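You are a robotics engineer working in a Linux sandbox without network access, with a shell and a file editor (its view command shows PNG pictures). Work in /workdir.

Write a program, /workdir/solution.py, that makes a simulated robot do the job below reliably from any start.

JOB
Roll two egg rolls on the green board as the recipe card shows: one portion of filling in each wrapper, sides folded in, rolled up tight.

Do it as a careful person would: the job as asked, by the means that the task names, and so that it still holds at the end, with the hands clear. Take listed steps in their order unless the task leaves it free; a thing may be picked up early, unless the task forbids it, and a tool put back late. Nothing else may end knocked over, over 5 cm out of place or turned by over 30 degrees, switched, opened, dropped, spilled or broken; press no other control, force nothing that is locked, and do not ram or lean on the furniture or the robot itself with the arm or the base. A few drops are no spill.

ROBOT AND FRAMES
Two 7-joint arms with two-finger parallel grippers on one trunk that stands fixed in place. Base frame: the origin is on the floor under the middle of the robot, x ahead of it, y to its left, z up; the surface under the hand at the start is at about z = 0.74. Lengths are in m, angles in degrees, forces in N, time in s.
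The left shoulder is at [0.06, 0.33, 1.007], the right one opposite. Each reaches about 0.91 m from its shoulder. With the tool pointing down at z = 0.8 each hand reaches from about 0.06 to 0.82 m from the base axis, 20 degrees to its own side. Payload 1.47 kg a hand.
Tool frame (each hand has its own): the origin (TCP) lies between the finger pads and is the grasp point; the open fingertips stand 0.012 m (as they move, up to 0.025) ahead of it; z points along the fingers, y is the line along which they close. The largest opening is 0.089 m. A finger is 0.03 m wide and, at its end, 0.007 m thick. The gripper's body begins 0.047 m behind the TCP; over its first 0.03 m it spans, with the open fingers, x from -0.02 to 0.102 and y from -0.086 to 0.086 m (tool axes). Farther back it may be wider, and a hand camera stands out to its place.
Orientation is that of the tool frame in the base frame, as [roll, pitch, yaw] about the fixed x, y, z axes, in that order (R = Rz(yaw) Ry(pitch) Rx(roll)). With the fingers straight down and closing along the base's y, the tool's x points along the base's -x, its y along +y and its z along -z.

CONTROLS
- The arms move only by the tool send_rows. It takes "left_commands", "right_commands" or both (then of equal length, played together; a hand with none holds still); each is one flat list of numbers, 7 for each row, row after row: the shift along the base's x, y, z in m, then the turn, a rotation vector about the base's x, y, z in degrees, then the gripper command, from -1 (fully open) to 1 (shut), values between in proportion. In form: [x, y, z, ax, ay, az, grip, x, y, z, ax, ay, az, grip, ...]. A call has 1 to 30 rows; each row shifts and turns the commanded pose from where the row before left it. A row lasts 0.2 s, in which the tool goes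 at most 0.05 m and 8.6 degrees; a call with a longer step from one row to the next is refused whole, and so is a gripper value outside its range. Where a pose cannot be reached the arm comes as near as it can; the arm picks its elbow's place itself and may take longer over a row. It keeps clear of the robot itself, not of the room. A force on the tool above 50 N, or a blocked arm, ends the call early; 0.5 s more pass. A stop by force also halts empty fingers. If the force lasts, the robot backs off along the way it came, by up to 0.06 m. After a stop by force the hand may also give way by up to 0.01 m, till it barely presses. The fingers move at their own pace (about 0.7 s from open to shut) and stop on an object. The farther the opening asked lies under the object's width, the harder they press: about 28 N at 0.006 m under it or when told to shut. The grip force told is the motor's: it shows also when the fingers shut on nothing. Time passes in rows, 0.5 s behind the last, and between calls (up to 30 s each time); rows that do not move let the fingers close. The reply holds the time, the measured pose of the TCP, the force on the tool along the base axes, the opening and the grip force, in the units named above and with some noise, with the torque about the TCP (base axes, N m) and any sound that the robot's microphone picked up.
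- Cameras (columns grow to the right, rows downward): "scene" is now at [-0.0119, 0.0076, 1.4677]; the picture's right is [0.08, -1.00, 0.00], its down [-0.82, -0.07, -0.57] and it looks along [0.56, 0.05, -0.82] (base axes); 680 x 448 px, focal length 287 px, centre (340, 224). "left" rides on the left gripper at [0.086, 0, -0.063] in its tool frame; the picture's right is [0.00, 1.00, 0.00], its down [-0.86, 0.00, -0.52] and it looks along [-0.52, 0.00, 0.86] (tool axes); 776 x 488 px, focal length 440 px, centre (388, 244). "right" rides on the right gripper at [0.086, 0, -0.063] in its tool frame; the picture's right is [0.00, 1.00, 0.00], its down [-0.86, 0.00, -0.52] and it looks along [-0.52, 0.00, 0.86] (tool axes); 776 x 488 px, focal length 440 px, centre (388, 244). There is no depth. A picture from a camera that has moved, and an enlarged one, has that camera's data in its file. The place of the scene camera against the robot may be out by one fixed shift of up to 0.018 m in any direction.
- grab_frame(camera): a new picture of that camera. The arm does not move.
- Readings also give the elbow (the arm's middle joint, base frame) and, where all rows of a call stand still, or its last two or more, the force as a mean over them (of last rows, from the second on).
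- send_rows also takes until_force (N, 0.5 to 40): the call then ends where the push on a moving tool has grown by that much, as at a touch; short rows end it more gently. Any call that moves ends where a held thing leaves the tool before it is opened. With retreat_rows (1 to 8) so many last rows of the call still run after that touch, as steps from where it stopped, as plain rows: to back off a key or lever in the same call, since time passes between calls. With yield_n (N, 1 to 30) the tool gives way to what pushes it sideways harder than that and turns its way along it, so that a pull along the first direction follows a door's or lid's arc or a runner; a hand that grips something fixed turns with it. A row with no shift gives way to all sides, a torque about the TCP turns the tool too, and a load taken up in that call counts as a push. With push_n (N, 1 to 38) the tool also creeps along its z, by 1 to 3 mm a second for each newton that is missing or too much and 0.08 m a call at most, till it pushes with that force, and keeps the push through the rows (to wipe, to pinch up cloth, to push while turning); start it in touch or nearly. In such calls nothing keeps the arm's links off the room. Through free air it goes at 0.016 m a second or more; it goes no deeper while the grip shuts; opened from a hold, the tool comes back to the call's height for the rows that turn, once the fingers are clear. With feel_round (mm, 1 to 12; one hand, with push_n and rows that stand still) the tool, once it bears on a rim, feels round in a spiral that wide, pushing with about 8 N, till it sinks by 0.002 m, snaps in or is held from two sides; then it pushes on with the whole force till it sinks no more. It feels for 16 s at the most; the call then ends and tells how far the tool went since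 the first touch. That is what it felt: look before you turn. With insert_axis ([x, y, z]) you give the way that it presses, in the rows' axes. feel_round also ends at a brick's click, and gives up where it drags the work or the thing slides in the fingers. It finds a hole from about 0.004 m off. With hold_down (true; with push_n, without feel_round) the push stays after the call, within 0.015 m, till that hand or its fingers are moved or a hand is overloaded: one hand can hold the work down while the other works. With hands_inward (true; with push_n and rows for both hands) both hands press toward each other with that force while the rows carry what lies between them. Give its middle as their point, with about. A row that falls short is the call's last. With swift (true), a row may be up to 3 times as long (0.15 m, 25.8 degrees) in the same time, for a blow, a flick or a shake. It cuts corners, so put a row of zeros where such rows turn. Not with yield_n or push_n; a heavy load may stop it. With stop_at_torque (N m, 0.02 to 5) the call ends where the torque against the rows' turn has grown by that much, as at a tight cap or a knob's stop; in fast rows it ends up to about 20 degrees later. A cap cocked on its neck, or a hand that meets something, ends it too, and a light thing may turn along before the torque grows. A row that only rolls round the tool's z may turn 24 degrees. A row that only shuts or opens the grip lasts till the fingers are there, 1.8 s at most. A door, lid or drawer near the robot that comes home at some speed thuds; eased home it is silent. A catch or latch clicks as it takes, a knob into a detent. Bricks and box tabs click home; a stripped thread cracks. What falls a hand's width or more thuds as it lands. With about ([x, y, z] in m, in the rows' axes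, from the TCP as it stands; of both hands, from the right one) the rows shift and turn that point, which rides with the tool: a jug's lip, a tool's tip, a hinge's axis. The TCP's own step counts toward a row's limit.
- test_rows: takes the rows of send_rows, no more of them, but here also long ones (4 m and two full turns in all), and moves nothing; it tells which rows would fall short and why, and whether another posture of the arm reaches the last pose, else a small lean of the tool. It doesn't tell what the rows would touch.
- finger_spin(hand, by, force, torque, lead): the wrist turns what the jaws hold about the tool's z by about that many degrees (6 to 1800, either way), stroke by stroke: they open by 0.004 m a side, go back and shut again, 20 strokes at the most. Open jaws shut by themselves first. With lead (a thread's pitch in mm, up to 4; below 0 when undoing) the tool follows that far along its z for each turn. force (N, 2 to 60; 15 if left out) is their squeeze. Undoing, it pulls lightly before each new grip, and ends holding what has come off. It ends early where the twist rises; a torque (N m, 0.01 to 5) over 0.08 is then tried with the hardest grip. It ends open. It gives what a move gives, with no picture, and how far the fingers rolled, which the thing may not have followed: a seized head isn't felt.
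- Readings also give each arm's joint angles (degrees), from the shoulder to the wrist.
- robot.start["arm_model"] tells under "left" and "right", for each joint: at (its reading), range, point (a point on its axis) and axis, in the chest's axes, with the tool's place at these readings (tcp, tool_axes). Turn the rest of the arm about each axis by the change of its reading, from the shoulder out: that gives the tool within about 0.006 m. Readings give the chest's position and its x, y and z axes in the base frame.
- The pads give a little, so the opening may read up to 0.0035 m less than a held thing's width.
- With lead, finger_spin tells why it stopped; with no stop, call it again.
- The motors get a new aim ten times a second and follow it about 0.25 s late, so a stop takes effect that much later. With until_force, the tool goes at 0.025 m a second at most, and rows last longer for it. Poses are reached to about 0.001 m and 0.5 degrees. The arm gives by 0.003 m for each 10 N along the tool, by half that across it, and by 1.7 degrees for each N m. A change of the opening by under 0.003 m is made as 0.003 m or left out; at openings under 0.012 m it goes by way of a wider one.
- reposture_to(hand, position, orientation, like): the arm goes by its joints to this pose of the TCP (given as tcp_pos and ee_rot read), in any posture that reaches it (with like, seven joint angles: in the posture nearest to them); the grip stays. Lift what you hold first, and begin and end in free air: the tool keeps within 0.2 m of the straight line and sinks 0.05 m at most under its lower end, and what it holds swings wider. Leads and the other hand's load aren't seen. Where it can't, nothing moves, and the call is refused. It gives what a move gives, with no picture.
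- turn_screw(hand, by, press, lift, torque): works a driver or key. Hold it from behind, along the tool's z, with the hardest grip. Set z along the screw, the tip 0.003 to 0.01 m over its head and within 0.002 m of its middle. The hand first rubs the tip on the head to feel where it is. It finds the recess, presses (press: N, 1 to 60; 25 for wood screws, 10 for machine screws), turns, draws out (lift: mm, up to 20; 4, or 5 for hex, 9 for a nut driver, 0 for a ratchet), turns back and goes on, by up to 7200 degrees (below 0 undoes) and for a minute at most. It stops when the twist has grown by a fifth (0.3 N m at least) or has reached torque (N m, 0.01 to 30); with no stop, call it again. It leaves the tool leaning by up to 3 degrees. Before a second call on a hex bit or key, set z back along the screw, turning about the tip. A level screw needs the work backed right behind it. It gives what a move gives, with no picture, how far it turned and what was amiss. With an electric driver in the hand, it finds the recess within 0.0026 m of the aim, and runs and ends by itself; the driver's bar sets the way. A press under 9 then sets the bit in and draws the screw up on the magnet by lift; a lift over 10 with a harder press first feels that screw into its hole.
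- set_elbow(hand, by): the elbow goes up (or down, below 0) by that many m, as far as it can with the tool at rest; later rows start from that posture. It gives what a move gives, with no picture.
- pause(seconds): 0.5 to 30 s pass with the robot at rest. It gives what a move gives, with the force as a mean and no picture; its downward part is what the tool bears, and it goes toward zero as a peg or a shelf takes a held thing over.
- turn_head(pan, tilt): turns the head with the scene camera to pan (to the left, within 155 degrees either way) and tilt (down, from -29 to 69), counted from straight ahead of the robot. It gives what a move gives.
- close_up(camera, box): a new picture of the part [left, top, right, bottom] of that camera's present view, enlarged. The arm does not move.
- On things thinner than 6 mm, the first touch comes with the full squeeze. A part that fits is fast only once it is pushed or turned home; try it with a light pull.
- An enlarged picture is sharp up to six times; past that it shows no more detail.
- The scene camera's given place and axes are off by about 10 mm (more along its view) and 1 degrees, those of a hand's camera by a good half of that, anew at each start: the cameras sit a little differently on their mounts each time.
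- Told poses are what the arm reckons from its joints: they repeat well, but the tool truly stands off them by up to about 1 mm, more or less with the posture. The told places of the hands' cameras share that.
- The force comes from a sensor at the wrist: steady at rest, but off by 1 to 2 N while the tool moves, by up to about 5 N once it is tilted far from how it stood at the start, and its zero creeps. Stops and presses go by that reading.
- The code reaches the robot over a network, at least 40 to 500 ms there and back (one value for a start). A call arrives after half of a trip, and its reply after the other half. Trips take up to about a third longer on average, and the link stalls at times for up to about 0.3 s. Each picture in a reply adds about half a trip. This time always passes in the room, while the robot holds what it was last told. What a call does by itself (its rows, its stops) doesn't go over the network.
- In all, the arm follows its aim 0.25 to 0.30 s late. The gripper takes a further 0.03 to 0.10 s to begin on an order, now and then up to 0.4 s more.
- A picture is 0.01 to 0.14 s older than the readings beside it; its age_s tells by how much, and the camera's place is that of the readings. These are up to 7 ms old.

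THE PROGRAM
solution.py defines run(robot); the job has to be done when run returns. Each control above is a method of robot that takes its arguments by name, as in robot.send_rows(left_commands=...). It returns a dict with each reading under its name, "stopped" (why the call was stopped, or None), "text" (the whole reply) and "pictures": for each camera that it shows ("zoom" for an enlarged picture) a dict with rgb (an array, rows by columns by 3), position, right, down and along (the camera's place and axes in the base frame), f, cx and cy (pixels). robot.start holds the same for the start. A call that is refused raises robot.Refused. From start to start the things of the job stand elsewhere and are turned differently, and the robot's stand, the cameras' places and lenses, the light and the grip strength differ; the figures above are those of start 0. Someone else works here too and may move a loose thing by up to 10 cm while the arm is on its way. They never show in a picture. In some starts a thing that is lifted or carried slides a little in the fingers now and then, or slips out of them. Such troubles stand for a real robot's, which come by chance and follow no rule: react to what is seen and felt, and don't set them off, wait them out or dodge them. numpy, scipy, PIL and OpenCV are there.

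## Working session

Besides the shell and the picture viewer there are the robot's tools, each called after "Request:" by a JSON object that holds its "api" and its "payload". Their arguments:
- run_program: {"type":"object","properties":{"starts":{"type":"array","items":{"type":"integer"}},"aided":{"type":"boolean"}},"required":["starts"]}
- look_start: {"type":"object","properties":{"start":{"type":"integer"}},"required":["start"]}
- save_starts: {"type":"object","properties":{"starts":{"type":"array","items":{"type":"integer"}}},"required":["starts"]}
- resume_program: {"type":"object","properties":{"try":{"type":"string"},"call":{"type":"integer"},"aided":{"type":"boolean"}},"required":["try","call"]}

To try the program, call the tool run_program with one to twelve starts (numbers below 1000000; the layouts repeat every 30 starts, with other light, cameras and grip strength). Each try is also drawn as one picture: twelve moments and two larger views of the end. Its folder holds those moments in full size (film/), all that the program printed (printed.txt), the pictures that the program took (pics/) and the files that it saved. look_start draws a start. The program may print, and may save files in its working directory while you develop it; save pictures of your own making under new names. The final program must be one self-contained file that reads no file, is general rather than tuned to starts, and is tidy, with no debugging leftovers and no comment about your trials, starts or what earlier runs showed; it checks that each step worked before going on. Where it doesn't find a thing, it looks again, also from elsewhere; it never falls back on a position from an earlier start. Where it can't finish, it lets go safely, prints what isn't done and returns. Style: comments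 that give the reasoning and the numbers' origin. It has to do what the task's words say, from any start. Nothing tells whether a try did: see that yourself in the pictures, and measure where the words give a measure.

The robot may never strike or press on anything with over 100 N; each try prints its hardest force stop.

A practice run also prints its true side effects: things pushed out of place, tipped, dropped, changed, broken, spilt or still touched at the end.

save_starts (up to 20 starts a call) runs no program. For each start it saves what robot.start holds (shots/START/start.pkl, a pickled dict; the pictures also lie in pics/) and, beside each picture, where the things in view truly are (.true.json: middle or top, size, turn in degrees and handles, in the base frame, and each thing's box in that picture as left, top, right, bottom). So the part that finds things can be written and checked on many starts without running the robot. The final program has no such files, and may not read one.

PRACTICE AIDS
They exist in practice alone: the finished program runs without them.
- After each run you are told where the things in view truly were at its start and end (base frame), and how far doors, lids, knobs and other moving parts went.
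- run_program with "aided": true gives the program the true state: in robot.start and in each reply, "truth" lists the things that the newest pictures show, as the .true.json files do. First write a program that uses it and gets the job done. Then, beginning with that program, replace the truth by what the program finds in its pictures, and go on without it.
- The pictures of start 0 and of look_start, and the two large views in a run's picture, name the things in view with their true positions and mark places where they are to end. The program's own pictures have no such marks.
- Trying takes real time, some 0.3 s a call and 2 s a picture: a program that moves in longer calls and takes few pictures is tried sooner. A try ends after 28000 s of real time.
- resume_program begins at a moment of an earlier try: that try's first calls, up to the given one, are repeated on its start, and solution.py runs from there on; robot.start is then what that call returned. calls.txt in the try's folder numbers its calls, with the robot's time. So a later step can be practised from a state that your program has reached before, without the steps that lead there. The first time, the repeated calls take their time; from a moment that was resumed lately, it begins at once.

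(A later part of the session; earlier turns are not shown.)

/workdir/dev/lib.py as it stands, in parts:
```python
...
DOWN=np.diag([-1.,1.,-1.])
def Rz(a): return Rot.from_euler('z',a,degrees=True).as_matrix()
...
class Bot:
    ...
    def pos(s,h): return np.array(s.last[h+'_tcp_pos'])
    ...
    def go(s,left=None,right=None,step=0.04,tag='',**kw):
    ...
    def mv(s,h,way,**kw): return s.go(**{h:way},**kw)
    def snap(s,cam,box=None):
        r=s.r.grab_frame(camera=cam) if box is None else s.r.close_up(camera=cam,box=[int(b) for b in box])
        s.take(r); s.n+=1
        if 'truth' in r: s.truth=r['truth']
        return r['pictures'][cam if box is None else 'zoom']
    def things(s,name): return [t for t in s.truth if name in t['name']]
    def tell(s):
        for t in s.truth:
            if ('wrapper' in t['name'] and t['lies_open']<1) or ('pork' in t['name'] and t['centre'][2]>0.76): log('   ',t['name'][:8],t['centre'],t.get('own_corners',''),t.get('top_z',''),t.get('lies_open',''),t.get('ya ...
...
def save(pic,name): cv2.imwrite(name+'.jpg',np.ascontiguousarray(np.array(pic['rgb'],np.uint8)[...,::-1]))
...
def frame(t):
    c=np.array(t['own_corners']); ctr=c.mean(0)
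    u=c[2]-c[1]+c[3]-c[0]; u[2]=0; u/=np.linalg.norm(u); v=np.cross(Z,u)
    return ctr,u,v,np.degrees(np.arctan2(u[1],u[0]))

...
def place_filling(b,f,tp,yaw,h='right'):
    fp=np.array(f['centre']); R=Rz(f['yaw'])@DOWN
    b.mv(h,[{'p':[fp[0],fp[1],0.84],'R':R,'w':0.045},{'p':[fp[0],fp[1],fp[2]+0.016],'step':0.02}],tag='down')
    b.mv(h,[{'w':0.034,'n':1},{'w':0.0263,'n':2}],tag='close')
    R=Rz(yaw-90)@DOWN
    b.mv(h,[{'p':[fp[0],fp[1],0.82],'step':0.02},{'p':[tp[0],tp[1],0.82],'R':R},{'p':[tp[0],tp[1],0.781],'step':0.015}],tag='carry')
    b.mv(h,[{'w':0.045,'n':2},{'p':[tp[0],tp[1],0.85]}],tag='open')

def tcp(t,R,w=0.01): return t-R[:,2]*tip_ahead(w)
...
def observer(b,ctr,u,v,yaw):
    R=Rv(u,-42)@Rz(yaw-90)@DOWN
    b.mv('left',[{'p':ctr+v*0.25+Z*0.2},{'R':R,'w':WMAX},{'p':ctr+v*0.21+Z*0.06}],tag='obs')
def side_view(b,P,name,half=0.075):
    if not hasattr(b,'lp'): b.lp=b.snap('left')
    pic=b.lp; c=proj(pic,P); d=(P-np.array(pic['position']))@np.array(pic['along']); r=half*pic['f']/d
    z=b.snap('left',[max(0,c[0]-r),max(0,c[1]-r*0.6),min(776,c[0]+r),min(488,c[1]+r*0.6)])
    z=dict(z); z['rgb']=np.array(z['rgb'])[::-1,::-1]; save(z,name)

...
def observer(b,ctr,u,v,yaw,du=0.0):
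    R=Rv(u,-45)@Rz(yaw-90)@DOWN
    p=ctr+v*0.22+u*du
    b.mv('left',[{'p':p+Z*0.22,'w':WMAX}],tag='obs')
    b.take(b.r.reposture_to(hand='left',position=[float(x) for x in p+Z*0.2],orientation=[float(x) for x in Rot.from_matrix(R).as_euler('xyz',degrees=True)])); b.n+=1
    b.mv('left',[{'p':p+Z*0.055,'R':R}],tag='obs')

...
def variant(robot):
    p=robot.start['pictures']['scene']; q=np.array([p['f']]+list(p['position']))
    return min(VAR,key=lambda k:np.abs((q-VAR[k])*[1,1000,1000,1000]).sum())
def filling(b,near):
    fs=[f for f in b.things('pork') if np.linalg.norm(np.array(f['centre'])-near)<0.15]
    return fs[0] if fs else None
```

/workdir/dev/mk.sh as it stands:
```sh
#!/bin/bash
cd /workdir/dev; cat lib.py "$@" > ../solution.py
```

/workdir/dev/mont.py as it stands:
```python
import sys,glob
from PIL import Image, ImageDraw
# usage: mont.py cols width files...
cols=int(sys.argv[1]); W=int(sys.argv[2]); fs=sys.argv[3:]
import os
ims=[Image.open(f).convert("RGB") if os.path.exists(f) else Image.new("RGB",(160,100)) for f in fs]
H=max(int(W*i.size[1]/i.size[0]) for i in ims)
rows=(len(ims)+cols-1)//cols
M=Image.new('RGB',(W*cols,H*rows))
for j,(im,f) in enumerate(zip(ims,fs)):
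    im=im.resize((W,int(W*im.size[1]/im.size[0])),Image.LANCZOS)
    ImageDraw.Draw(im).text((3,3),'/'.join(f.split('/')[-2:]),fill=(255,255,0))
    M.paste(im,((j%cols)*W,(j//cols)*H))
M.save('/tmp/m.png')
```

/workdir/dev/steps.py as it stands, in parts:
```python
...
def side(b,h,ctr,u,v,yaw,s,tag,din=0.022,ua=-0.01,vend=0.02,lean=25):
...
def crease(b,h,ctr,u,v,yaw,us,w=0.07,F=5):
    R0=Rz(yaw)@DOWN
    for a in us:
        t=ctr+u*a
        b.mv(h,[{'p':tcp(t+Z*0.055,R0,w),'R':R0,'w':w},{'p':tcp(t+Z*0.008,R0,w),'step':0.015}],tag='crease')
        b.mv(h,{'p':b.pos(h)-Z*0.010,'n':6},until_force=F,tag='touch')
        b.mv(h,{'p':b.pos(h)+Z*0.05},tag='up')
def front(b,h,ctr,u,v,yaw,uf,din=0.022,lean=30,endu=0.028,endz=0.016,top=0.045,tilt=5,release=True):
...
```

View /tmp/m.png

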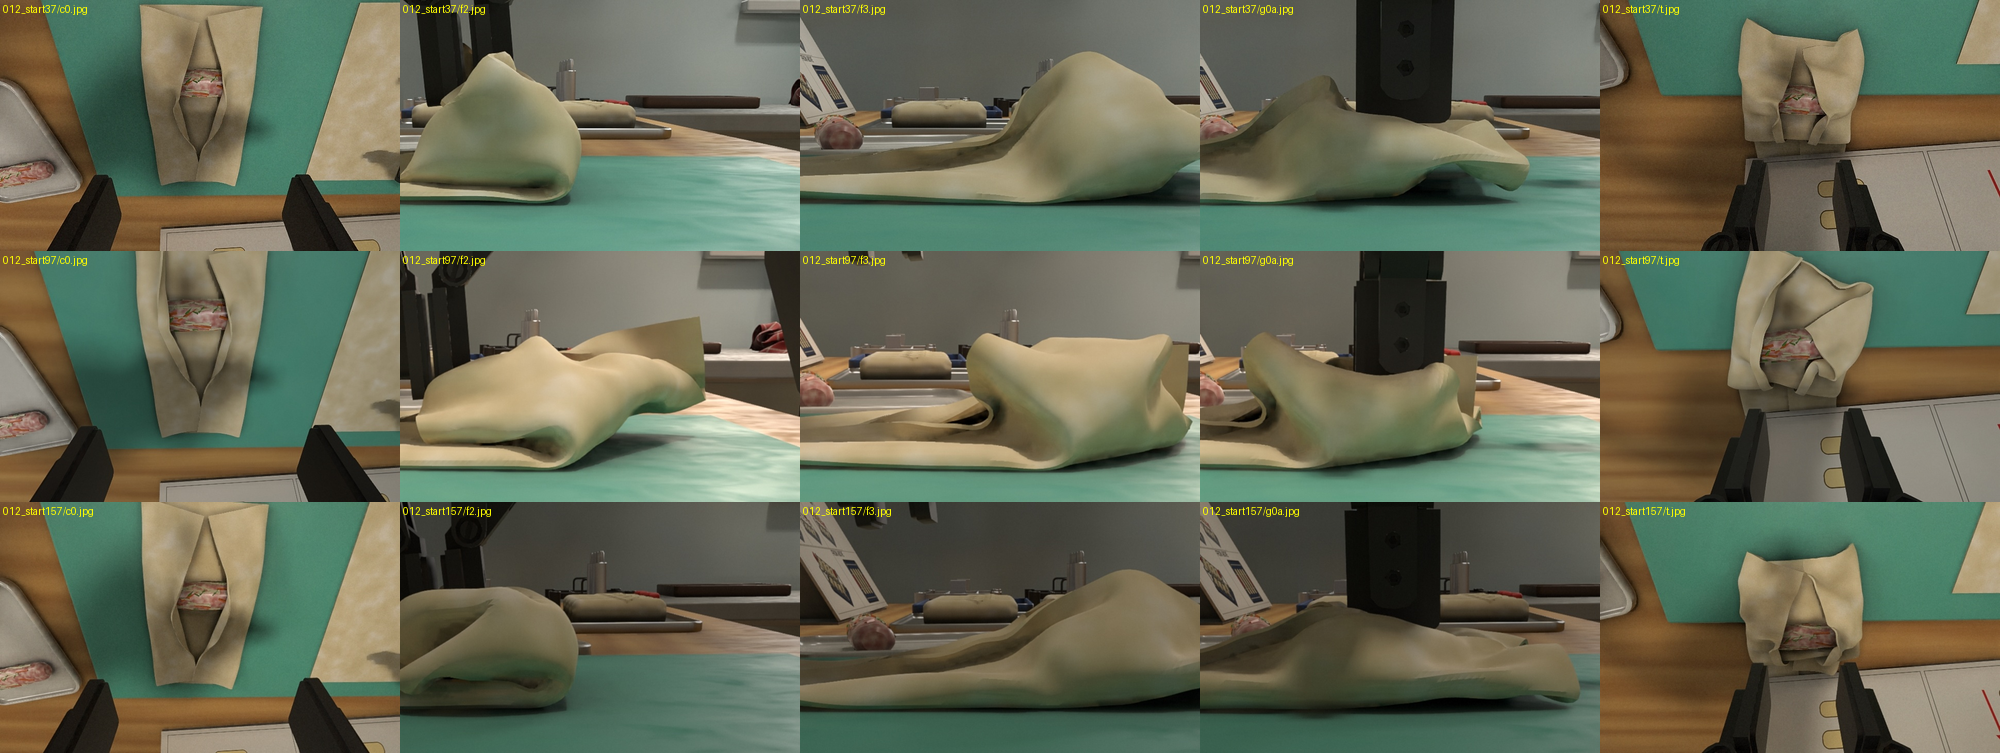

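```bash
cd /workdir/runs; for s in 7 67 127; do echo == $s; grep -E 'roll|pork|arc|open|touch' 012_start$s/log.txt | tail -32 | sed -E 's/rot=\[[^]]*\] //; s/real=[0-9]+ //' | cut -c1-130; done; python3 - <<'E'
import pickle
s=pickle.load(open('/workdir/shots/7/start.pkl','rb'))
m=s['arm_model']
for h in m:
    print(h, m[h] if not isinstance(m[h],(dict,list)) else '')
    if isinstance(m[h],dict):
        for k,v in m[h].items(): print('  ',k,v)
E
```

```text
== 7
11 [arc] t=26.9 r p=[0.4757, -0.0207, 0.7958] F=[0.3, 0.0, 0.2] w=0.0029 g=24.4  
12 [open] t=29.7 r p=[0.4754, -0.0118, 0.8624] F=[0.4, 0.4, -0.1] w=0.016 g=0.0  
    pork fil [0.441, -0.009, 0.765]    -90.0 1
15 [touch] t=34.4 r p=[0.4779, 0.0912, 0.778] F=[0.3, 0.0, 0.7] w=0.034 g=0.4 stopped in row 5 (right hand): the force on the tool
18 [arc] t=40.7 r p=[0.4761, -0.0034, 0.7954] F=[0.0, 0.6, -0.3] w=0.0029 g=23.6  
19 [open] t=43.4 r p=[0.4779, -0.0131, 0.8632] F=[0.1, -0.3, 0.0] w=0.016 g=0.1  
    pork fil [0.441, -0.012, 0.765]    -91.0 0
25 [touch] t=57.9 r p=[0.5649, -0.013, 0.7699] F=[-0.3, -0.3, 2.1] w=0.0851 g=0.2 stopped in row 6 (right hand): the force on the 
28 [touch] t=63.6 r p=[0.5022, -0.0115, 0.7702] F=[-0.6, -0.1, 2.9] w=0.0848 g=0.3 stopped in row 6 (right hand): the force on the
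31 [touch] t=69.6 r p=[0.3828, -0.0099, 0.7696] F=[-0.1, 0.4, 3.0] w=0.0851 g=0.3 stopped in row 6 (right hand): the force on the 
    pork fil [0.441, -0.012, 0.765]    -91.0 0
37 [touch] t=79.7 r p=[0.3793, -0.0103, 0.7785] F=[0.1, -0.2, 0.9] w=0.0344 g=0.6 stopped in row 5 (right hand): the force on the 
40 [arc] t=86.4 r p=[0.4913, -0.0119, 0.7982] F=[0.4, 0.1, 2.0] w=0.004 g=24.2  
    pork fil [0.466, -0.013, 0.768]    -91.0 96
43 [open] t=90.5 r p=[0.5005, -0.0115, 0.8486] F=[-0.3, 0.1, -0.1] w=0.0121 g=0.1  
    pork fil [0.443, -0.013, 0.765]    -87.0 1
    pork fil [0.444, -0.012, 0.765]    -85.0 1
    pork fil [0.444, -0.013, 0.765]    -85.0 0
50 [open] t=101.7 r p=[0.4437, -0.0129, 0.8621] F=[0.4, 0.0, 0.4] w=0.0464 g=0.0  
    pork fil [0.444, -0.013, 0.765]    -86.0 1
53 [touch] t=108.3 r p=[0.4205, -0.0109, 0.8011] F=[0.0, 0.4, 1.4] w=0.0353 g=0.2 stopped in row 7 (right hand): the force on the 
54 [roll] t=111.5 r p=[0.465, -0.0118, 0.8038] F=[-2.0, 0.5, 4.8] w=0.0356 g=0.1  
    pork fil [0.471, -0.013, 0.766]    -89.0 33
56 [roll] t=115.4 r p=[0.5089, -0.013, 0.8037] F=[-1.4, 0.1, 3.2] w=0.0356 g=0.3  
    pork fil [0.513, -0.014, 0.766]    -90.0 33
    pork fil [0.505, -0.014, 0.765]    -88.0 0
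61 [touch] t=122.1 r p=[0.4821, -0.0125, 0.8007] F=[-0.3, 0.1, 0.4] w=0.0353 g=0.0 stopped in row 7 (right hand): the force on the
62 [roll] t=125.4 r p=[0.5265, -0.0131, 0.8007] F=[-1.6, 0.1, 3.8] w=0.0356 g=0.4  
    pork fil [0.549, -0.014, 0.765]    -89.0 1
64 [roll] t=129.3 r p=[0.5704, -0.0139, 0.8038] F=[-2.3, 0.5, 5.3] w=0.0356 g=0.2  
    pork fil [0.582, -0.015, 0.766]    -91.0 32
    pork fil [0.574, -0.014, 0.765]    -94.0 5
== 67
10 [arc] t=25.2 r p=[0.4637, -0.0203, 0.7951] F=[0.2, -0.5, 0.2] w=0.0028 g=28.0  
11 [open] t=27.9 r p=[0.4633, -0.0107, 0.8631] F=[-0.2, 0.3, -0.3] w=0.016 g=0.0  
    pork fil [0.43, -0.007, 0.765]    -90.0 1
14 [touch] t=32.5 r p=[0.4658, 0.0907, 0.778] F=[-0.2, -0.2, 0.6] w=0.034 g=0.3 stopped in row 6 (right hand): the force on the to
17 [arc] t=38.8 r p=[0.4648, -0.0032, 0.795] F=[-0.3, 0.3, 0.2] w=0.0028 g=27.7  
18 [open] t=41.5 r p=[0.4646, -0.0131, 0.8634] F=[0.0, 0.0, -0.2] w=0.016 g=0.1  
    pork fil [0.429, -0.012, 0.765]    -89.0 0
24 [touch] t=57.6 r p=[0.5649, -0.0132, 0.7694] F=[-0.8, -0.4, 2.0] w=0.0848 g=0.7 stopped in row 6 (right hand): the force on the
27 [touch] t=63.0 r p=[0.4904, -0.0111, 0.7688] F=[-1.2, -0.2, 7.7] w=0.086 g=3.3  
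31 [touch] t=70.1 r p=[0.3839, -0.0096, 0.7702] F=[0.2, 0.4, 2.8] w=0.0852 g=0.5 stopped in row 6 (right hand): the force on the t
    pork fil [0.429, -0.012, 0.765]    -89.0 0
37 [touch] t=80.4 r p=[0.3794, -0.0109, 0.7786] F=[0.0, -0.2, 0.4] w=0.034 g=0.3 stopped in row 6 (right hand): the force on the t
40 [arc] t=87.0 r p=[0.4935, -0.013, 0.7982] F=[-0.2, 0.0, 0.9] w=0.002 g=17.6  
    pork fil [0.463, -0.012, 0.768]    -92.0 125
43 [open] t=91.1 r p=[0.503, -0.0122, 0.8483] F=[-0.1, 0.0, -0.3] w=0.012 g=0.1  
    pork fil [0.433, -0.013, 0.765]    -80.0 1
    pork fil [0.433, -0.013, 0.765]    -80.0 1
    pork fil [0.433, -0.013, 0.765]    -80.0 1
50 [open] t=102.2 r p=[0.4329, -0.0132, 0.8637] F=[-0.3, -0.1, -0.1] w=0.0456 g=0.0  
    pork fil [0.433, -0.013, 0.765]    -80.0 1
53 [touch] t=108.8 r p=[0.4104, -0.0107, 0.8021] F=[-0.2, 0.1, 1.0] w=0.0348 g=0.1 stopped in row 6 (right hand): the force on the
54 [roll] t=112.2 r p=[0.4546, -0.0119, 0.8038] F=[-1.5, 0.5, 2.5] w=0.0348 g=0.1  
    pork fil [0.466, -0.014, 0.766]    -81.0 33
56 [roll] t=115.9 r p=[0.4982, -0.0133, 0.8037] F=[-1.7, 0.7, 3.0] w=0.0348 g=0.2  
    pork fil [0.51, -0.015, 0.766]    -81.0 33
    pork fil [0.502, -0.016, 0.765]    -80.0 0
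61 [touch] t=122.5 r p=[0.4793, -0.0121, 0.8014] F=[-0.5, 0.3, 0.7] w=0.0348 g=0.1 stopped in row 7 (right hand): the force on the
62 [roll] t=125.8 r p=[0.5231, -0.0124, 0.804] F=[-2.0, -0.1, 4.1] w=0.0348 g=0.1  
    pork fil [0.536, -0.017, 0.766]    -80.0 32
64 [roll] t=129.8 r p=[0.5678, -0.0148, 0.8042] F=[-1.8, 0.3, 3.4] w=0.0348 g=0.3  
    pork fil [0.578, -0.019, 0.766]    -77.0 32
    pork fil [0.57, -0.021, 0.765]    -78.0 0
== 127
10 [arc] t=23.6 r p=[0.4766, -0.0216, 0.7963] F=[0.5, -1.0, 0.5] w=0.0027 g=28.2  
11 [open] t=26.2 r p=[0.4754, -0.0108, 0.8626] F=[0.3, -0.3, -0.3] w=0.0156 g=0.1  
    pork fil [0.44, -0.008, 0.765]    -91.0 1
14 [touch] t=30.0 r p=[0.4775, 0.0903, 0.7784] F=[0.3, -0.3, 0.2] w=0.0337 g=0.1 stopped in row 5 (right hand): the force on the t
17 [arc] t=35.6 r p=[0.4762, -0.0028, 0.7949] F=[-0.1, -0.1, 0.1] w=0.0027 g=24.0  
18 [open] t=38.1 r p=[0.477, -0.014, 0.8623] F=[0.2, -0.7, 0.7] w=0.016 g=0.0  
    pork fil [0.441, -0.012, 0.765]    -92.0 0
24 [touch] t=51.2 r p=[0.5646, -0.0126, 0.7697] F=[-0.1, -0.8, 2.2] w=0.0853 g=1.0 stopped in row 6 (right hand): the force on the
27 [touch] t=56.0 r p=[0.5024, -0.0117, 0.7694] F=[-0.3, -1.1, 8.4] w=0.086 g=3.1  
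31 [touch] t=62.1 r p=[0.3829, -0.0103, 0.7698] F=[-0.3, -0.2, 3.2] w=0.0853 g=0.3 stopped in row 6 (right hand): the force on the
    pork fil [0.441, -0.012, 0.765]    -93.0 0
37 [touch] t=71.1 r p=[0.3781, -0.0098, 0.7787] F=[-0.2, -0.5, 0.6] w=0.034 g=0.8 stopped in row 6 (right hand): the force on the 
40 [arc] t=77.1 r p=[0.5143, -0.0109, 0.7876] F=[0.1, -0.3, 3.1] w=0.0041 g=27.8  
    pork fil [0.481, -0.013, 0.771]    -93.0 153
43 [open] t=80.4 r p=[0.5231, -0.0117, 0.8369] F=[-0.1, -0.2, -0.1] w=0.0119 g=0.0  
    pork fil [0.44, -0.012, 0.765]    -88.0 1
    pork fil [0.44, -0.012, 0.765]    -86.0 1
    pork fil [0.44, -0.012, 0.765]    -86.0 1
50 [open] t=89.9 r p=[0.4413, -0.0131, 0.8625] F=[0.1, -0.2, 0.0] w=0.0456 g=0.0  
    pork fil [0.44, -0.012, 0.765]    -86.0 1
53 [touch] t=95.8 r p=[0.4162, -0.0104, 0.8004] F=[-0.5, 0.3, 1.7] w=0.0347 g=0.2 stopped in row 7 (right hand): the force on the 
54 [roll] t=98.9 r p=[0.4608, -0.0118, 0.8008] F=[-1.9, -0.3, 3.7] w=0.0347 g=0.2  
    pork fil [0.483, -0.013, 0.765]    -88.0 2
56 [roll] t=102.2 r p=[0.505, -0.0122, 0.8009] F=[-1.0, -0.2, 3.2] w=0.0347 g=0.2  
    pork fil [0.527, -0.014, 0.765]    -88.0 2
    pork fil [0.526, -0.014, 0.765]    -88.0 1
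61 [touch] t=107.8 r p=[0.5037, -0.0129, 0.8004] F=[0.0, -0.4, 2.0] w=0.0343 g=0.8 stopped in row 7 (right hand): the force on the
62 [roll] t=110.9 r p=[0.5483, -0.0139, 0.8031] F=[-1.4, -0.4, 5.7] w=0.0347 g=0.7  
    pork fil [0.566, -0.015, 0.766]    -89.0 18
64 [roll] t=114.2 r p=[0.5933, -0.0159, 0.8068] F=[-1.0, -0.5, 4.9] w=0.0347 g=0.4  
    pork fil [0.591, -0.016, 0.767]    -95.0 54
    pork fil [0.577, -0.016, 0.765]    -97.0 1
left 
   at [39.25, -15.92, -14.61, 121.87, -4.07, 73.56, -153.47]
   range [[-175.0, 175.0], [-116.0, 118.0], [-175.0, 175.0], [-3.0, 181.0], [-175.0, 175.0], [-95.0, 178.0], [-175.0, 175.0]]
   point [[0.06, 0.33, 0.0], [0.06, 0.33, 0.0], [-0.0022, 0.3808, 0.2818], [0.044, 0.3602, 0.2957], [0.3605, 0.2097, 0.2731], [0.3605, 0.2097, 0.2731], [0.4286, 0.1759, 0.1762]]
   axis [[0.0, 0.0, -1.0], [0.6326, 0.7744, 0.0], [0.2124, -0.1735, -0.9616], [0.4243, 0.9029, -0.0692], [-0.8597, 0.4257, 0.2824], [0.4434, 0.8963, -0.0012], [-0.0001, 0.0013, 1.0]]
   slides [False, False, False, False, False, False, False]
   tcp [0.4286, 0.1757, 0.0264]
   tool_axes [[-1.0, -0.0036, -0.0001], [-0.0035, 1.0, -0.0013], [0.0001, -0.0013, -1.0]]
right 
   at [89.61, -33.73, -65.25, 116.07, -30.72, 81.0, -146.11]
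   range [[-175.0, 175.0], [-116.0, 118.0], [-175.0, 175.0], [-3.0, 181.0], [-175.0, 175.0], [-95.0, 178.0], [-175.0, 175.0]]
   point [[0.06, -0.33, 0.0], [0.06, -0.33, 0.0], [0.0589, -0.4927, 0.2437], [0.1067, -0.4747, 0.2559], [0.4181, -0.3129, 0.2681], [0.4181, -0.3129, 0.2681], [0.4812, -0.2705, 0.171]]
   axis [[0.0, 0.0, 1.0], [-1.0, 0.0067, 0.0], [-0.0037, -0.5553, 0.8316], [-0.4136, 0.758, 0.5043], [0.8195, 0.5513, -0.1566], [-0.5582, 0.8297, -0.0003], [0.0, -0.0003, -1.0]]
   slides [False, False, False, False, False, False, False]
   tcp [0.4812, -0.2706, 0.0213]
   tool_axes [[-1.0, -0.0007, 0.0], [-0.0007, 1.0, -0.0003], [0.0, -0.0003, -1.0]]
```

```bash
cd /workdir/runs; ls 010_start7 009_start7; cat ../dev/e7.py; sed -E 's/rot=\[[^]]*\] //; s/real=[0-9]+ //' 010_start7/log.txt | cut -c1-170 | tail -40; python3 ../dev/mont.py 4 480 010_start7/*.jpg
```

```text
009_start7:
c1.jpg
calls.txt
f0.jpg
f1.jpg
f2.jpg
f3.jpg
f4.jpg
film
film.png
log.txt
pa.jpg
pb.jpg
pc.jpg
pics
printed.txt
solution.py

010_start7:
calls.txt
f2.jpg
film
film.png
g0.jpg
g1.jpg
g2.jpg
g3.jpg
g4.jpg
log.txt
pics
printed.txt
solution.py
def run(robot):
    b=Bot(robot); k=which2(b)
    uf=-0.025
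    ctr,u,v,yaw=frame({'own_corners':WR[k][0]}); h='right'
    f=max(b.things('pork'),key=lambda t:t['centre'][2]); ctr=ctr+v*((np.array(f['centre'])-ctr)@v); b.tell()
    observer(b,ctr,u,v,yaw)
    front(b,h,ctr,u,v,yaw,uf,lean=10,din=0.028,tilt=4.5,endu=0.055,endz=0.010,release=False)
    P=ctr+u*(uf+0.02)+Z*0.02
    b.mv(h,{'p':b.pos(h)-Z*0.010,'n':6},until_force=8,tag='touch')
    b.mv(h,{'n':4},push_n=12,tag='press')
    side_view(b,P,'g0')
    robot.pause(seconds=20)
    side_view(b,P,'g1'); b.tell()
    b.mv(h,{'w':0.014,'n':2},tag='open')
    side_view(b,P,'g2')
    b.mv(h,{'p':b.pos(h)+Z*0.008,'n':4},tag='up')
    side_view(b,P,'g3')
    b.mv(h,{'p':b.pos(h)+Z*0.05,'n':10},tag='up')
    side_view(b,P,'g4'); b.tell()
    square w [0.482, 0.239, 0.753] [[0.375, 0.348, 0.753], [0.373, 0.133, 0.753], [0.588, 0.13, 0.753], [0.59, 0.345, 0.753]] 0.753 1.0  
    square w [0.48, -0.012, 0.759] [[0.387, -0.006, 0.756], [0.383, -0.011, 0.772], [0.581, -0.015, 0.755], [0.577, -0.021, 0.757]] 0.789 0.53  
    pork fil [0.452, -0.011, 0.766]    -90.0 11
    pork fil [0.568, -0.253, 0.756]    -78.0 1
2 [obs] t=79.4 l p=[0.4824, 0.2081, 0.9734] F=[0.5, -0.2, -0.2] w=0.0887 g=0.0  
4 [obs] t=86.7 l p=[0.482, 0.2085, 0.8082] F=[0.7, 0.1, -0.3] w=0.0887 g=0.1  
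5 [] t=89.9 r p=[0.3803, -0.0116, 0.8634] F=[-0.2, -0.1, 0.4] w=0.07 g=0.0  
6 [near] t=91.6 r p=[0.3793, -0.0094, 0.7831] F=[0.0, 0.2, 0.1] w=0.036 g=0.2  
7 [touch] t=93.4 r p=[0.3799, -0.0095, 0.7784] F=[-0.2, -0.1, 0.9] w=0.036 g=0.3 stopped in row 5 (right hand): the force on the tool changed by as muc 
8 [press] t=94.7 r p=[0.38, -0.0094, 0.7783] F=[-0.5, -2.1, 6.8] w=0.036 g=0.3  
9 [sweep] t=96.8 r p=[0.3929, -0.0082, 0.7797] F=[-1.6, -0.1, 4.1] w=0.0036 g=23.8  
10 [arc] t=100.1 r p=[0.5125, -0.0108, 0.7886] F=[-0.1, 0.2, 1.8] w=0.0036 g=24.3  
13 [touch] t=103.4 r p=[0.5135, -0.0104, 0.785] F=[-0.3, 0.6, 3.0] w=0.0032 g=24.5 stopped in row 6 (right hand): the force on the tool changed by as muc 
14 [press] t=105.1 r p=[0.5137, -0.01, 0.7836] F=[-0.8, -1.9, 12.0] w=0.0032 g=24.2  
    square w [0.482, 0.239, 0.753] [[0.375, 0.348, 0.753], [0.373, 0.133, 0.753], [0.588, 0.13, 0.753], [0.59, 0.345, 0.753]] 0.753 1.0  
    square w [0.515, -0.011, 0.762] [[0.512, -0.005, 0.766], [0.513, -0.013, 0.766], [0.58, -0.016, 0.76], [0.574, -0.018, 0.77]] 0.792 0.32  
    pork fil [0.481, -0.01, 0.768]    -88.0 108
    pork fil [0.568, -0.253, 0.756]    -78.0 1
17 [open] t=129.8 r p=[0.5135, -0.0102, 0.7857] F=[0.4, 0.5, 0.6] w=0.0144 g=0.1  
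19 [up] t=132.1 r p=[0.5122, -0.0108, 0.7849] F=[0.6, 0.5, 0.7] w=0.0144 g=0.1  
21 [up] t=135.5 r p=[0.5122, -0.0111, 0.8347] F=[0.5, -0.1, -0.2] w=0.0144 g=0.0  
    square w [0.482, 0.239, 0.753] [[0.375, 0.348, 0.753], [0.373, 0.133, 0.753], [0.588, 0.13, 0.753], [0.59, 0.345, 0.753]] 0.753 1.0  
    square w [0.507, -0.011, 0.765] [[0.512, 0.001, 0.777], [0.509, -0.028, 0.786], [0.579, -0.016, 0.755], [0.574, -0.021, 0.762]] 0.806 0.35  
    pork fil [0.469, -0.01, 0.767]    -88.0 68
    pork fil [0.568, -0.253, 0.756]    -78.0 1
```

View /tmp/m.png

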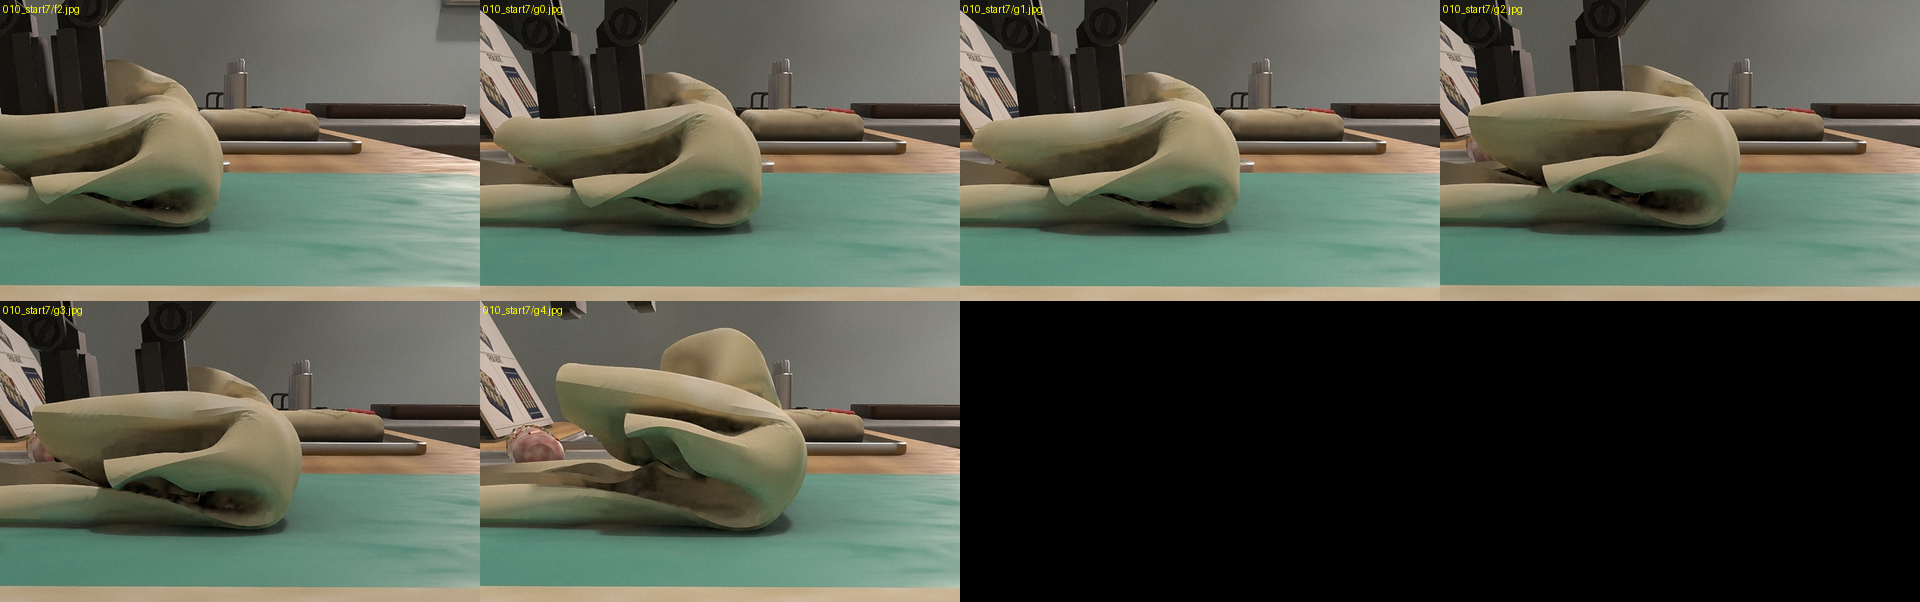

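```bash
cd /workdir/dev; cat >> steps.py <<'E'

def prep(b,uf,ua=0.035,creases=(0.085,0.06),vend=0.02):
    W=sorted(b.things('wrapper'),key=lambda t:t['centre'][1])
    F=sorted(b.things('pork'),key=lambda t:t['centre'][0])
    ctr,u,v,yaw=frame(W[0]); h='right'
    b.go(left={'p':[0.35,0.45,1.0]})
    place_filling(b,F[0],ctr+u*uf,yaw)
    side(b,h,ctr,u,v,yaw,-1,'r',ua=uf+ua,vend=vend)
    ctr=ctr+v*((np.array(sorted(b.things('wrapper'),key=lambda t:t['centre'][1])[0]['own_corners'])[[0,3]].mean(0)-ctr)@v-0.1075)
    side(b,h,ctr,u,v,yaw,1,'s',ua=uf+ua,vend=vend)
    f=filling(b,ctr); ctr=ctr+v*((np.array(f['centre'])-ctr)@v)
    observer(b,ctr,u,v,yaw)
    if creases: crease(b,h,ctr,u,v,yaw,[uf+c for c in creases],w=0.085,F=8)
    b.mv(h,{'p':ctr+Z*0.16-u*0.05}); save(b.snap(h),'c0'); b.tell()
    return ctr,u,v,yaw,h
def where(b,ctr,u,ur):
    f=filling(b,ctr)
    return (np.array(f['centre'])-ctr)@u if f else ur
def stroke2(b,h,ctr,u,v,yaw,ur,name,d=0.088,F=3,w=0.06,back=0.015,parts=3):
    R0=Rz(yaw)@DOWN
    t=ctr+u*(ur-back)
    b.mv(h,[{'p':tcp(t+Z*0.075,R0,w),'R':R0,'w':w},{'p':tcp(t+Z*0.042,R0,w),'step':0.015}],tag='over')
    b.mv(h,{'p':b.pos(h)-Z*0.022,'n':6},until_force=2.5,tag='touch')
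    b.mv(h,{'n':4},push_n=F,tag='press')
    side_view(b,ctr+u*(ur+0.02)+Z*0.02,name+'0'); b.tell()
    for i in range(parts):
        b.mv(h,{'p':b.pos(h)+u*d/parts,'n':10},push_n=F,tag='roll'); side_view(b,ctr+u*(ur+0.02)+Z*0.02,name+str(i+1)); b.tell()
    b.mv(h,{'p':b.pos(h)+Z*0.04,'n':6},tag='up'); side_view(b,ctr+u*(ur+0.02)+Z*0.02,name+'9'); b.tell()
E
cat > e9.py <<'E'
def run(robot):
    b=Bot(robot); k=variant(robot)
    df,F,w={0:(.030,4,.06),1:(.030,7,.06),2:(.042,4,.06),3:(.042,7,.06),4:(.020,5,.06),5:(.030,5,.035),6:(.05,0,0),7:(.030,10,.07)}[k]
    uf=df-0.1075
    ctr,u,v,yaw,h=prep(b,uf,ua=0.05,creases=(0.15,0.1,0.05))
    uf=where(b,ctr,u,uf)
    if F:
        stroke2(b,h,ctr,u,v,yaw,uf,'g',F=F,w=w)
    else:
        front(b,h,ctr,u,v,yaw,uf,lean=10,din=0.022,tilt=4.5,endu=0.075,endz=0.012,top=0.038,release=False); b.tell()
        b.mv(h,[{'w':0.012,'n':2},{'p':b.pos(h)+Z*0.05+u*0.01,'n':8}],tag='open')
        side_view(b,ctr+u*(uf+0.03)+Z*0.02,'f3'); b.tell()
    b.mv(h,{'p':ctr+Z*0.14+u*(uf+0.03),'R':Rz(yaw)@DOWN}); save(b.snap(h),'t'); b.tell()
E
./mk.sh steps.py e9.py
```

```text
(no output)
```

Request:
{"api": "run_program", "payload": {"starts": [7,37,67,97,127,157,187,217], "aided": true}}

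```text
start 7: the program ran to its end; ended at 95 s after 49 calls; force stops 0; side effects: none; picture: runs/013_start7/film.png
truly, at the start (base frame, m): square wrapper middle [0.482, 0.239, 0.753], its own corners [[0.375, 0.348, 0.753], [0.373, 0.133, 0.753], [0.588, 0.13, 0.753], [0.59, 0.345, 0.753]], 100% lying open; square wrapper middle [0.479, -0.011, 0.753], its own corners [[0.373, 0.098, 0.753], [0.371, -0.117, 0.753], [0.586, -0.12, 0.753], [0.588, 0.095, 0.753]], 100% lying open; pork filling portion middle [0.499, -0.268, 0.756], turned -78.0 degrees; pork filling portion middle [0.568, -0.253, 0.756], turned -78.0 degrees; square filling dish middle [0.534, -0.261, 0.746], turned -78.0 degrees; green rolling board middle [0.481, 0.114, 0.746], turned -91.0 degrees; mini egg roll middle [0.51, -0.51, 0.757], turned 0.0 degrees; mini egg roll middle [0.39, -0.51, 0.757], turned 0.0 degrees; mini egg roll middle [0.51, -0.562, 0.757], turned 0.0 degrees; recipe card middle [0.783, 0.137, 0.873], turned -86.0 degrees; mini egg roll middle [0.39, -0.562, 0.757], turned 0.0 degrees; small baking sheet middle [0.45, -0.588, 0.745], turned -90.0 degrees; mini egg roll middle [0.51, -0.614, 0.757], turned 0.0 degrees; mini egg roll middle [0.39, -0.614, 0.757], turned 0.0 degrees
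truly, at the end (base frame, m): square wrapper middle [0.482, 0.239, 0.753], its own corners [[0.375, 0.348, 0.753], [0.373, 0.133, 0.753], [0.588, 0.13, 0.753], [0.59, 0.345, 0.753]], 100% lying open; square wrapper middle [0.543, -0.015, 0.758], its own corners [[0.449, 0.0, 0.782], [0.454, -0.016, 0.772], [0.646, -0.022, 0.747], [0.645, -0.027, 0.751]], 51% lying open; pork filling portion middle [0.468, -0.009, 0.765], turned -94.0 degrees; pork filling portion middle [0.568, -0.253, 0.756], turned -78.0 degrees; green rolling board middle [0.481, 0.114, 0.746], turned -91.0 degrees; recipe card middle [0.783, 0.137, 0.873], turned -86.0 degrees; square filling dish middle [0.534, -0.261, 0.746], turned -78.0 degrees

start 37: the program ran to its end; ended at 92 s after 49 calls; force stops 0; side effects: none; picture: runs/013_start37/film.png
truly, at the start (base frame, m): square wrapper middle [0.482, 0.239, 0.753], its own corners [[0.375, 0.348, 0.753], [0.373, 0.133, 0.753], [0.588, 0.13, 0.753], [0.59, 0.345, 0.753]], 100% lying open; square wrapper middle [0.479, -0.011, 0.753], its own corners [[0.373, 0.098, 0.753], [0.371, -0.117, 0.753], [0.586, -0.12, 0.753], [0.588, 0.095, 0.753]], 100% lying open; pork filling portion middle [0.499, -0.268, 0.756], turned -78.0 degrees; pork filling portion middle [0.568, -0.253, 0.756], turned -78.0 degrees; green rolling board middle [0.481, 0.114, 0.746], turned -91.0 degrees; square filling dish middle [0.534, -0.261, 0.746], turned -78.0 degrees; recipe card middle [0.783, 0.137, 0.873], turned -86.0 degrees
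truly, at the end (base frame, m): square wrapper middle [0.482, 0.239, 0.753], its own corners [[0.375, 0.348, 0.753], [0.373, 0.133, 0.753], [0.588, 0.13, 0.753], [0.59, 0.345, 0.753]], 100% lying open; square wrapper middle [0.545, -0.011, 0.757], its own corners [[0.448, 0.001, 0.77], [0.456, -0.014, 0.773], [0.648, -0.016, 0.743], [0.646, -0.021, 0.749]], 51% lying open; pork filling portion middle [0.47, -0.006, 0.765], turned -92.0 degrees; pork filling portion middle [0.568, -0.253, 0.756], turned -78.0 degrees; green rolling board middle [0.481, 0.114, 0.746], turned -91.0 degrees; recipe card middle [0.783, 0.137, 0.873], turned -86.0 degrees; square filling dish middle [0.534, -0.261, 0.746], turned -78.0 degrees

start 67: the program ran to its end; ended at 95 s after 48 calls; force stops 0; side effects: none; picture: runs/013_start67/film.png
truly, at the start (base frame, m): square wrapper middle [0.482, 0.239, 0.753], its own corners [[0.375, 0.348, 0.753], [0.373, 0.133, 0.753], [0.588, 0.13, 0.753], [0.59, 0.345, 0.753]], 100% lying open; square wrapper middle [0.479, -0.011, 0.753], its own corners [[0.373, 0.098, 0.753], [0.371, -0.117, 0.753], [0.586, -0.12, 0.753], [0.588, 0.095, 0.753]], 100% lying open; pork filling portion middle [0.499, -0.268, 0.756], turned -78.0 degrees; pork filling portion middle [0.568, -0.253, 0.756], turned -78.0 degrees; square filling dish middle [0.534, -0.261, 0.746], turned -78.0 degrees; green rolling board middle [0.481, 0.114, 0.746], turned -91.0 degrees; mini egg roll middle [0.39, -0.51, 0.757], turned 0.0 degrees; recipe card middle [0.783, 0.137, 0.873], turned -86.0 degrees; mini egg roll middle [0.51, -0.51, 0.757], turned 0.0 degrees
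truly, at the end (base frame, m): square wrapper middle [0.482, 0.239, 0.753], its own corners [[0.375, 0.348, 0.753], [0.373, 0.133, 0.753], [0.588, 0.13, 0.753], [0.59, 0.345, 0.753]], 100% lying open; square wrapper middle [0.547, -0.014, 0.757], its own corners [[0.451, 0.001, 0.765], [0.46, -0.01, 0.766], [0.65, -0.02, 0.743], [0.646, -0.027, 0.748]], 50% lying open; pork filling portion middle [0.485, -0.009, 0.765], turned -93.0 degrees; pork filling portion middle [0.568, -0.253, 0.756], turned -78.0 degrees; green rolling board middle [0.481, 0.114, 0.746], turned -91.0 degrees; recipe card middle [0.783, 0.137, 0.873], turned -86.0 degrees; square filling dish middle [0.534, -0.261, 0.746], turned -78.0 degrees

start 97: the program ran to its end; ended at 80 s after 49 calls; force stops 0; side effects: none; picture: runs/013_start97/film.png
truly, at the start (base frame, m): square wrapper middle [0.482, 0.239, 0.753], its own corners [[0.375, 0.348, 0.753], [0.373, 0.133, 0.753], [0.588, 0.13, 0.753], [0.59, 0.345, 0.753]], 100% lying open; square wrapper middle [0.479, -0.011, 0.753], its own corners [[0.373, 0.098, 0.753], [0.371, -0.117, 0.753], [0.586, -0.12, 0.753], [0.588, 0.095, 0.753]], 100% lying open; pork filling portion middle [0.499, -0.268, 0.756], turned -78.0 degrees; pork filling portion middle [0.568, -0.253, 0.756], turned -78.0 degrees; green rolling board middle [0.481, 0.114, 0.746], turned -91.0 degrees; square filling dish middle [0.534, -0.261, 0.746], turned -78.0 degrees; mini egg roll middle [0.39, -0.51, 0.757], turned 0.0 degrees; mini egg roll middle [0.51, -0.51, 0.757], turned 0.0 degrees; recipe card middle [0.783, 0.137, 0.873], turned -86.0 degrees; mini egg roll middle [0.39, -0.562, 0.757], turned 0.0 degrees; mini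 egg roll middle [0.51, -0.562, 0.757], turned 0.0 degrees; small baking sheet middle [0.45, -0.588, 0.745], turned -90.0 degrees; mini egg roll middle [0.39, -0.614, 0.757], turned 0.0 degrees; mini egg roll middle [0.51, -0.614, 0.757], turned 0.0 degrees
truly, at the end (base frame, m): square wrapper middle [0.482, 0.239, 0.753], its own corners [[0.375, 0.348, 0.753], [0.373, 0.133, 0.753], [0.588, 0.13, 0.753], [0.59, 0.345, 0.753]], 100% lying open; square wrapper middle [0.548, -0.01, 0.757], its own corners [[0.452, 0.002, 0.766], [0.462, -0.008, 0.768], [0.651, -0.014, 0.743], [0.646, -0.021, 0.748]], 51% lying open; pork filling portion middle [0.485, -0.007, 0.765], turned -92.0 degrees; pork filling portion middle [0.568, -0.253, 0.756], turned -78.0 degrees; green rolling board middle [0.481, 0.114, 0.746], turned -91.0 degrees; recipe card middle [0.783, 0.137, 0.873], turned -86.0 degrees; square filling dish middle [0.534, -0.261, 0.746], turned -78.0 degrees

start 127: the program ran to its end; ended at 82 s after 48 calls; force stops 0; side effects: none; picture: runs/013_start127/film.png
truly, at the start (base frame, m): square wrapper middle [0.482, 0.239, 0.753], its own corners [[0.375, 0.348, 0.753], [0.373, 0.133, 0.753], [0.588, 0.13, 0.753], [0.59, 0.345, 0.753]], 100% lying open; square wrapper middle [0.479, -0.011, 0.753], its own corners [[0.373, 0.098, 0.753], [0.371, -0.117, 0.753], [0.586, -0.12, 0.753], [0.588, 0.095, 0.753]], 100% lying open; pork filling portion middle [0.499, -0.268, 0.756], turned -78.0 degrees; pork filling portion middle [0.568, -0.253, 0.756], turned -78.0 degrees; square filling dish middle [0.534, -0.261, 0.746], turned -78.0 degrees; green rolling board middle [0.481, 0.114, 0.746], turned -91.0 degrees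; mini egg roll middle [0.51, -0.51, 0.757], turned 0.0 degrees; mini egg roll middle [0.39, -0.51, 0.757], turned 0.0 degrees; mini egg roll middle [0.51, -0.562, 0.757], turned 0.0 degrees; mini egg roll middle [0.39, -0.562, 0.757], turned 0.0 degrees
truly, at the end (base frame, m): square wrapper middle [0.482, 0.239, 0.753], its own corners [[0.375, 0.348, 0.753], [0.373, 0.133, 0.753], [0.588, 0.13, 0.753], [0.59, 0.345, 0.753]], 100% lying open; square wrapper middle [0.485, -0.012, 0.757], its own corners [[0.393, -0.004, 0.783], [0.395, -0.046, 0.798], [0.59, -0.015, 0.755], [0.589, -0.019, 0.757]], 51% lying open; pork filling portion middle [0.394, -0.01, 0.765], turned -92.0 degrees; pork filling portion middle [0.568, -0.253, 0.756], turned -78.0 degrees; green rolling board middle [0.481, 0.114, 0.746], turned -91.0 degrees; recipe card middle [0.783, 0.137, 0.873], turned -86.0 degrees; square filling dish middle [0.534, -0.261, 0.746], turned -78.0 degrees

start 157: the program ran to its end; ended at 88 s after 48 calls; force stops 0; side effects: none; picture: runs/013_start157/film.png
truly, at the start (base frame, m): square wrapper middle [0.482, 0.239, 0.753], its own corners [[0.375, 0.348, 0.753], [0.373, 0.133, 0.753], [0.588, 0.13, 0.753], [0.59, 0.345, 0.753]], 100% lying open; square wrapper middle [0.479, -0.011, 0.753], its own corners [[0.373, 0.098, 0.753], [0.371, -0.117, 0.753], [0.586, -0.12, 0.753], [0.588, 0.095, 0.753]], 100% lying open; pork filling portion middle [0.499, -0.268, 0.756], turned -78.0 degrees; pork filling portion middle [0.568, -0.253, 0.756], turned -78.0 degrees; green rolling board middle [0.481, 0.114, 0.746], turned -91.0 degrees; square filling dish middle [0.534, -0.261, 0.746], turned -78.0 degrees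; recipe card middle [0.783, 0.137, 0.873], turned -86.0 degrees; mini egg roll middle [0.39, -0.51, 0.757], turned 0.0 degrees; mini egg roll middle [0.51, -0.51, 0.757], turned 0.0 degrees
truly, at the end (base frame, m): square wrapper middle [0.482, 0.239, 0.753], its own corners [[0.375, 0.348, 0.753], [0.373, 0.133, 0.753], [0.588, 0.13, 0.753], [0.59, 0.345, 0.753]], 100% lying open; square wrapper middle [0.545, -0.012, 0.757], its own corners [[0.447, 0.002, 0.773], [0.46, -0.025, 0.782], [0.649, -0.015, 0.744], [0.644, -0.023, 0.752]], 51% lying open; pork filling portion middle [0.47, -0.008, 0.765], turned -91.0 degrees; pork filling portion middle [0.568, -0.253, 0.756], turned -78.0 degrees; green rolling board middle [0.481, 0.114, 0.746], turned -91.0 degrees; recipe card middle [0.783, 0.137, 0.873], turned -86.0 degrees; square filling dish middle [0.534, -0.261, 0.746], turned -78.0 degrees

start 187: the program ran to its end; ended at 85 s after 47 calls; force stops 0; side effects: none; picture: runs/013_start187/film.png
truly, at the start (base frame, m): square wrapper middle [0.482, 0.239, 0.753], its own corners [[0.375, 0.348, 0.753], [0.373, 0.133, 0.753], [0.588, 0.13, 0.753], [0.59, 0.345, 0.753]], 100% lying open; square wrapper middle [0.479, -0.011, 0.753], its own corners [[0.373, 0.098, 0.753], [0.371, -0.117, 0.753], [0.586, -0.12, 0.753], [0.588, 0.095, 0.753]], 100% lying open; pork filling portion middle [0.499, -0.268, 0.756], turned -78.0 degrees; pork filling portion middle [0.568, -0.253, 0.756], turned -78.0 degrees; square filling dish middle [0.534, -0.261, 0.746], turned -78.0 degrees; green rolling board middle [0.481, 0.114, 0.746], turned -91.0 degrees; mini egg roll middle [0.51, -0.51, 0.757], turned 0.0 degrees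; mini egg roll middle [0.39, -0.51, 0.757], turned 0.0 degrees; recipe card middle [0.783, 0.137, 0.873], turned -86.0 degrees; mini egg roll middle [0.51, -0.562, 0.757], turned 0.0 degrees; mini egg roll middle [0.39, -0.562, 0.757], turned 0.0 degrees; small baking sheet middle [0.45, -0.588, 0.745], turned -90.0 degrees
truly, at the end (base frame, m): square wrapper middle [0.482, 0.239, 0.753], its own corners [[0.375, 0.348, 0.753], [0.373, 0.133, 0.753], [0.588, 0.13, 0.753], [0.59, 0.345, 0.753]], 100% lying open; square wrapper middle [0.482, -0.012, 0.76], its own corners [[0.39, -0.003, 0.764], [0.405, -0.03, 0.814], [0.587, -0.013, 0.755], [0.579, -0.022, 0.757]], 50% lying open; pork filling portion middle [0.424, -0.009, 0.765], turned -82.0 degrees; pork filling portion middle [0.568, -0.253, 0.756], turned -78.0 degrees; green rolling board middle [0.481, 0.114, 0.746], turned -91.0 degrees; recipe card middle [0.783, 0.137, 0.873], turned -86.0 degrees; square filling dish middle [0.534, -0.261, 0.746], turned -78.0 degrees

start 217: the program ran to its end; ended at 81 s after 49 calls; force stops 0; side effects: none; picture: runs/013_start217/film.png
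truly, at the start (base frame, m): square wrapper middle [0.482, 0.239, 0.753], its own corners [[0.375, 0.348, 0.753], [0.373, 0.133, 0.753], [0.588, 0.13, 0.753], [0.59, 0.345, 0.753]], 100% lying open; square wrapper middle [0.479, -0.011, 0.753], its own corners [[0.373, 0.098, 0.753], [0.371, -0.117, 0.753], [0.586, -0.12, 0.753], [0.588, 0.095, 0.753]], 100% lying open; pork filling portion middle [0.499, -0.268, 0.756], turned -78.0 degrees; pork filling portion middle [0.568, -0.253, 0.756], turned -78.0 degrees; green rolling board middle [0.481, 0.114, 0.746], turned -91.0 degrees; square filling dish middle [0.534, -0.261, 0.746], turned -78.0 degrees; recipe card middle [0.783, 0.137, 0.873], turned -86.0 degrees; mini egg roll middle [0.39, -0.51, 0.757], turned 0.0 degrees; mini egg roll middle [0.51, -0.51, 0.757], turned 0.0 degrees
truly, at the end (base frame, m): square wrapper middle [0.482, 0.239, 0.753], its own corners [[0.375, 0.348, 0.753], [0.373, 0.133, 0.753], [0.588, 0.13, 0.753], [0.59, 0.345, 0.753]], 100% lying open; square wrapper middle [0.547, -0.009, 0.757], its own corners [[0.452, 0.001, 0.776], [0.459, -0.009, 0.777], [0.65, -0.014, 0.743], [0.647, -0.018, 0.747]], 50% lying open; pork filling portion middle [0.472, -0.005, 0.765], turned -89.0 degrees; pork filling portion middle [0.568, -0.253, 0.756], turned -78.0 degrees; green rolling board middle [0.481, 0.114, 0.746], turned -91.0 degrees; recipe card middle [0.783, 0.137, 0.873], turned -86.0 degrees; square filling dish middle [0.534, -0.261, 0.746], turned -78.0 degrees
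```

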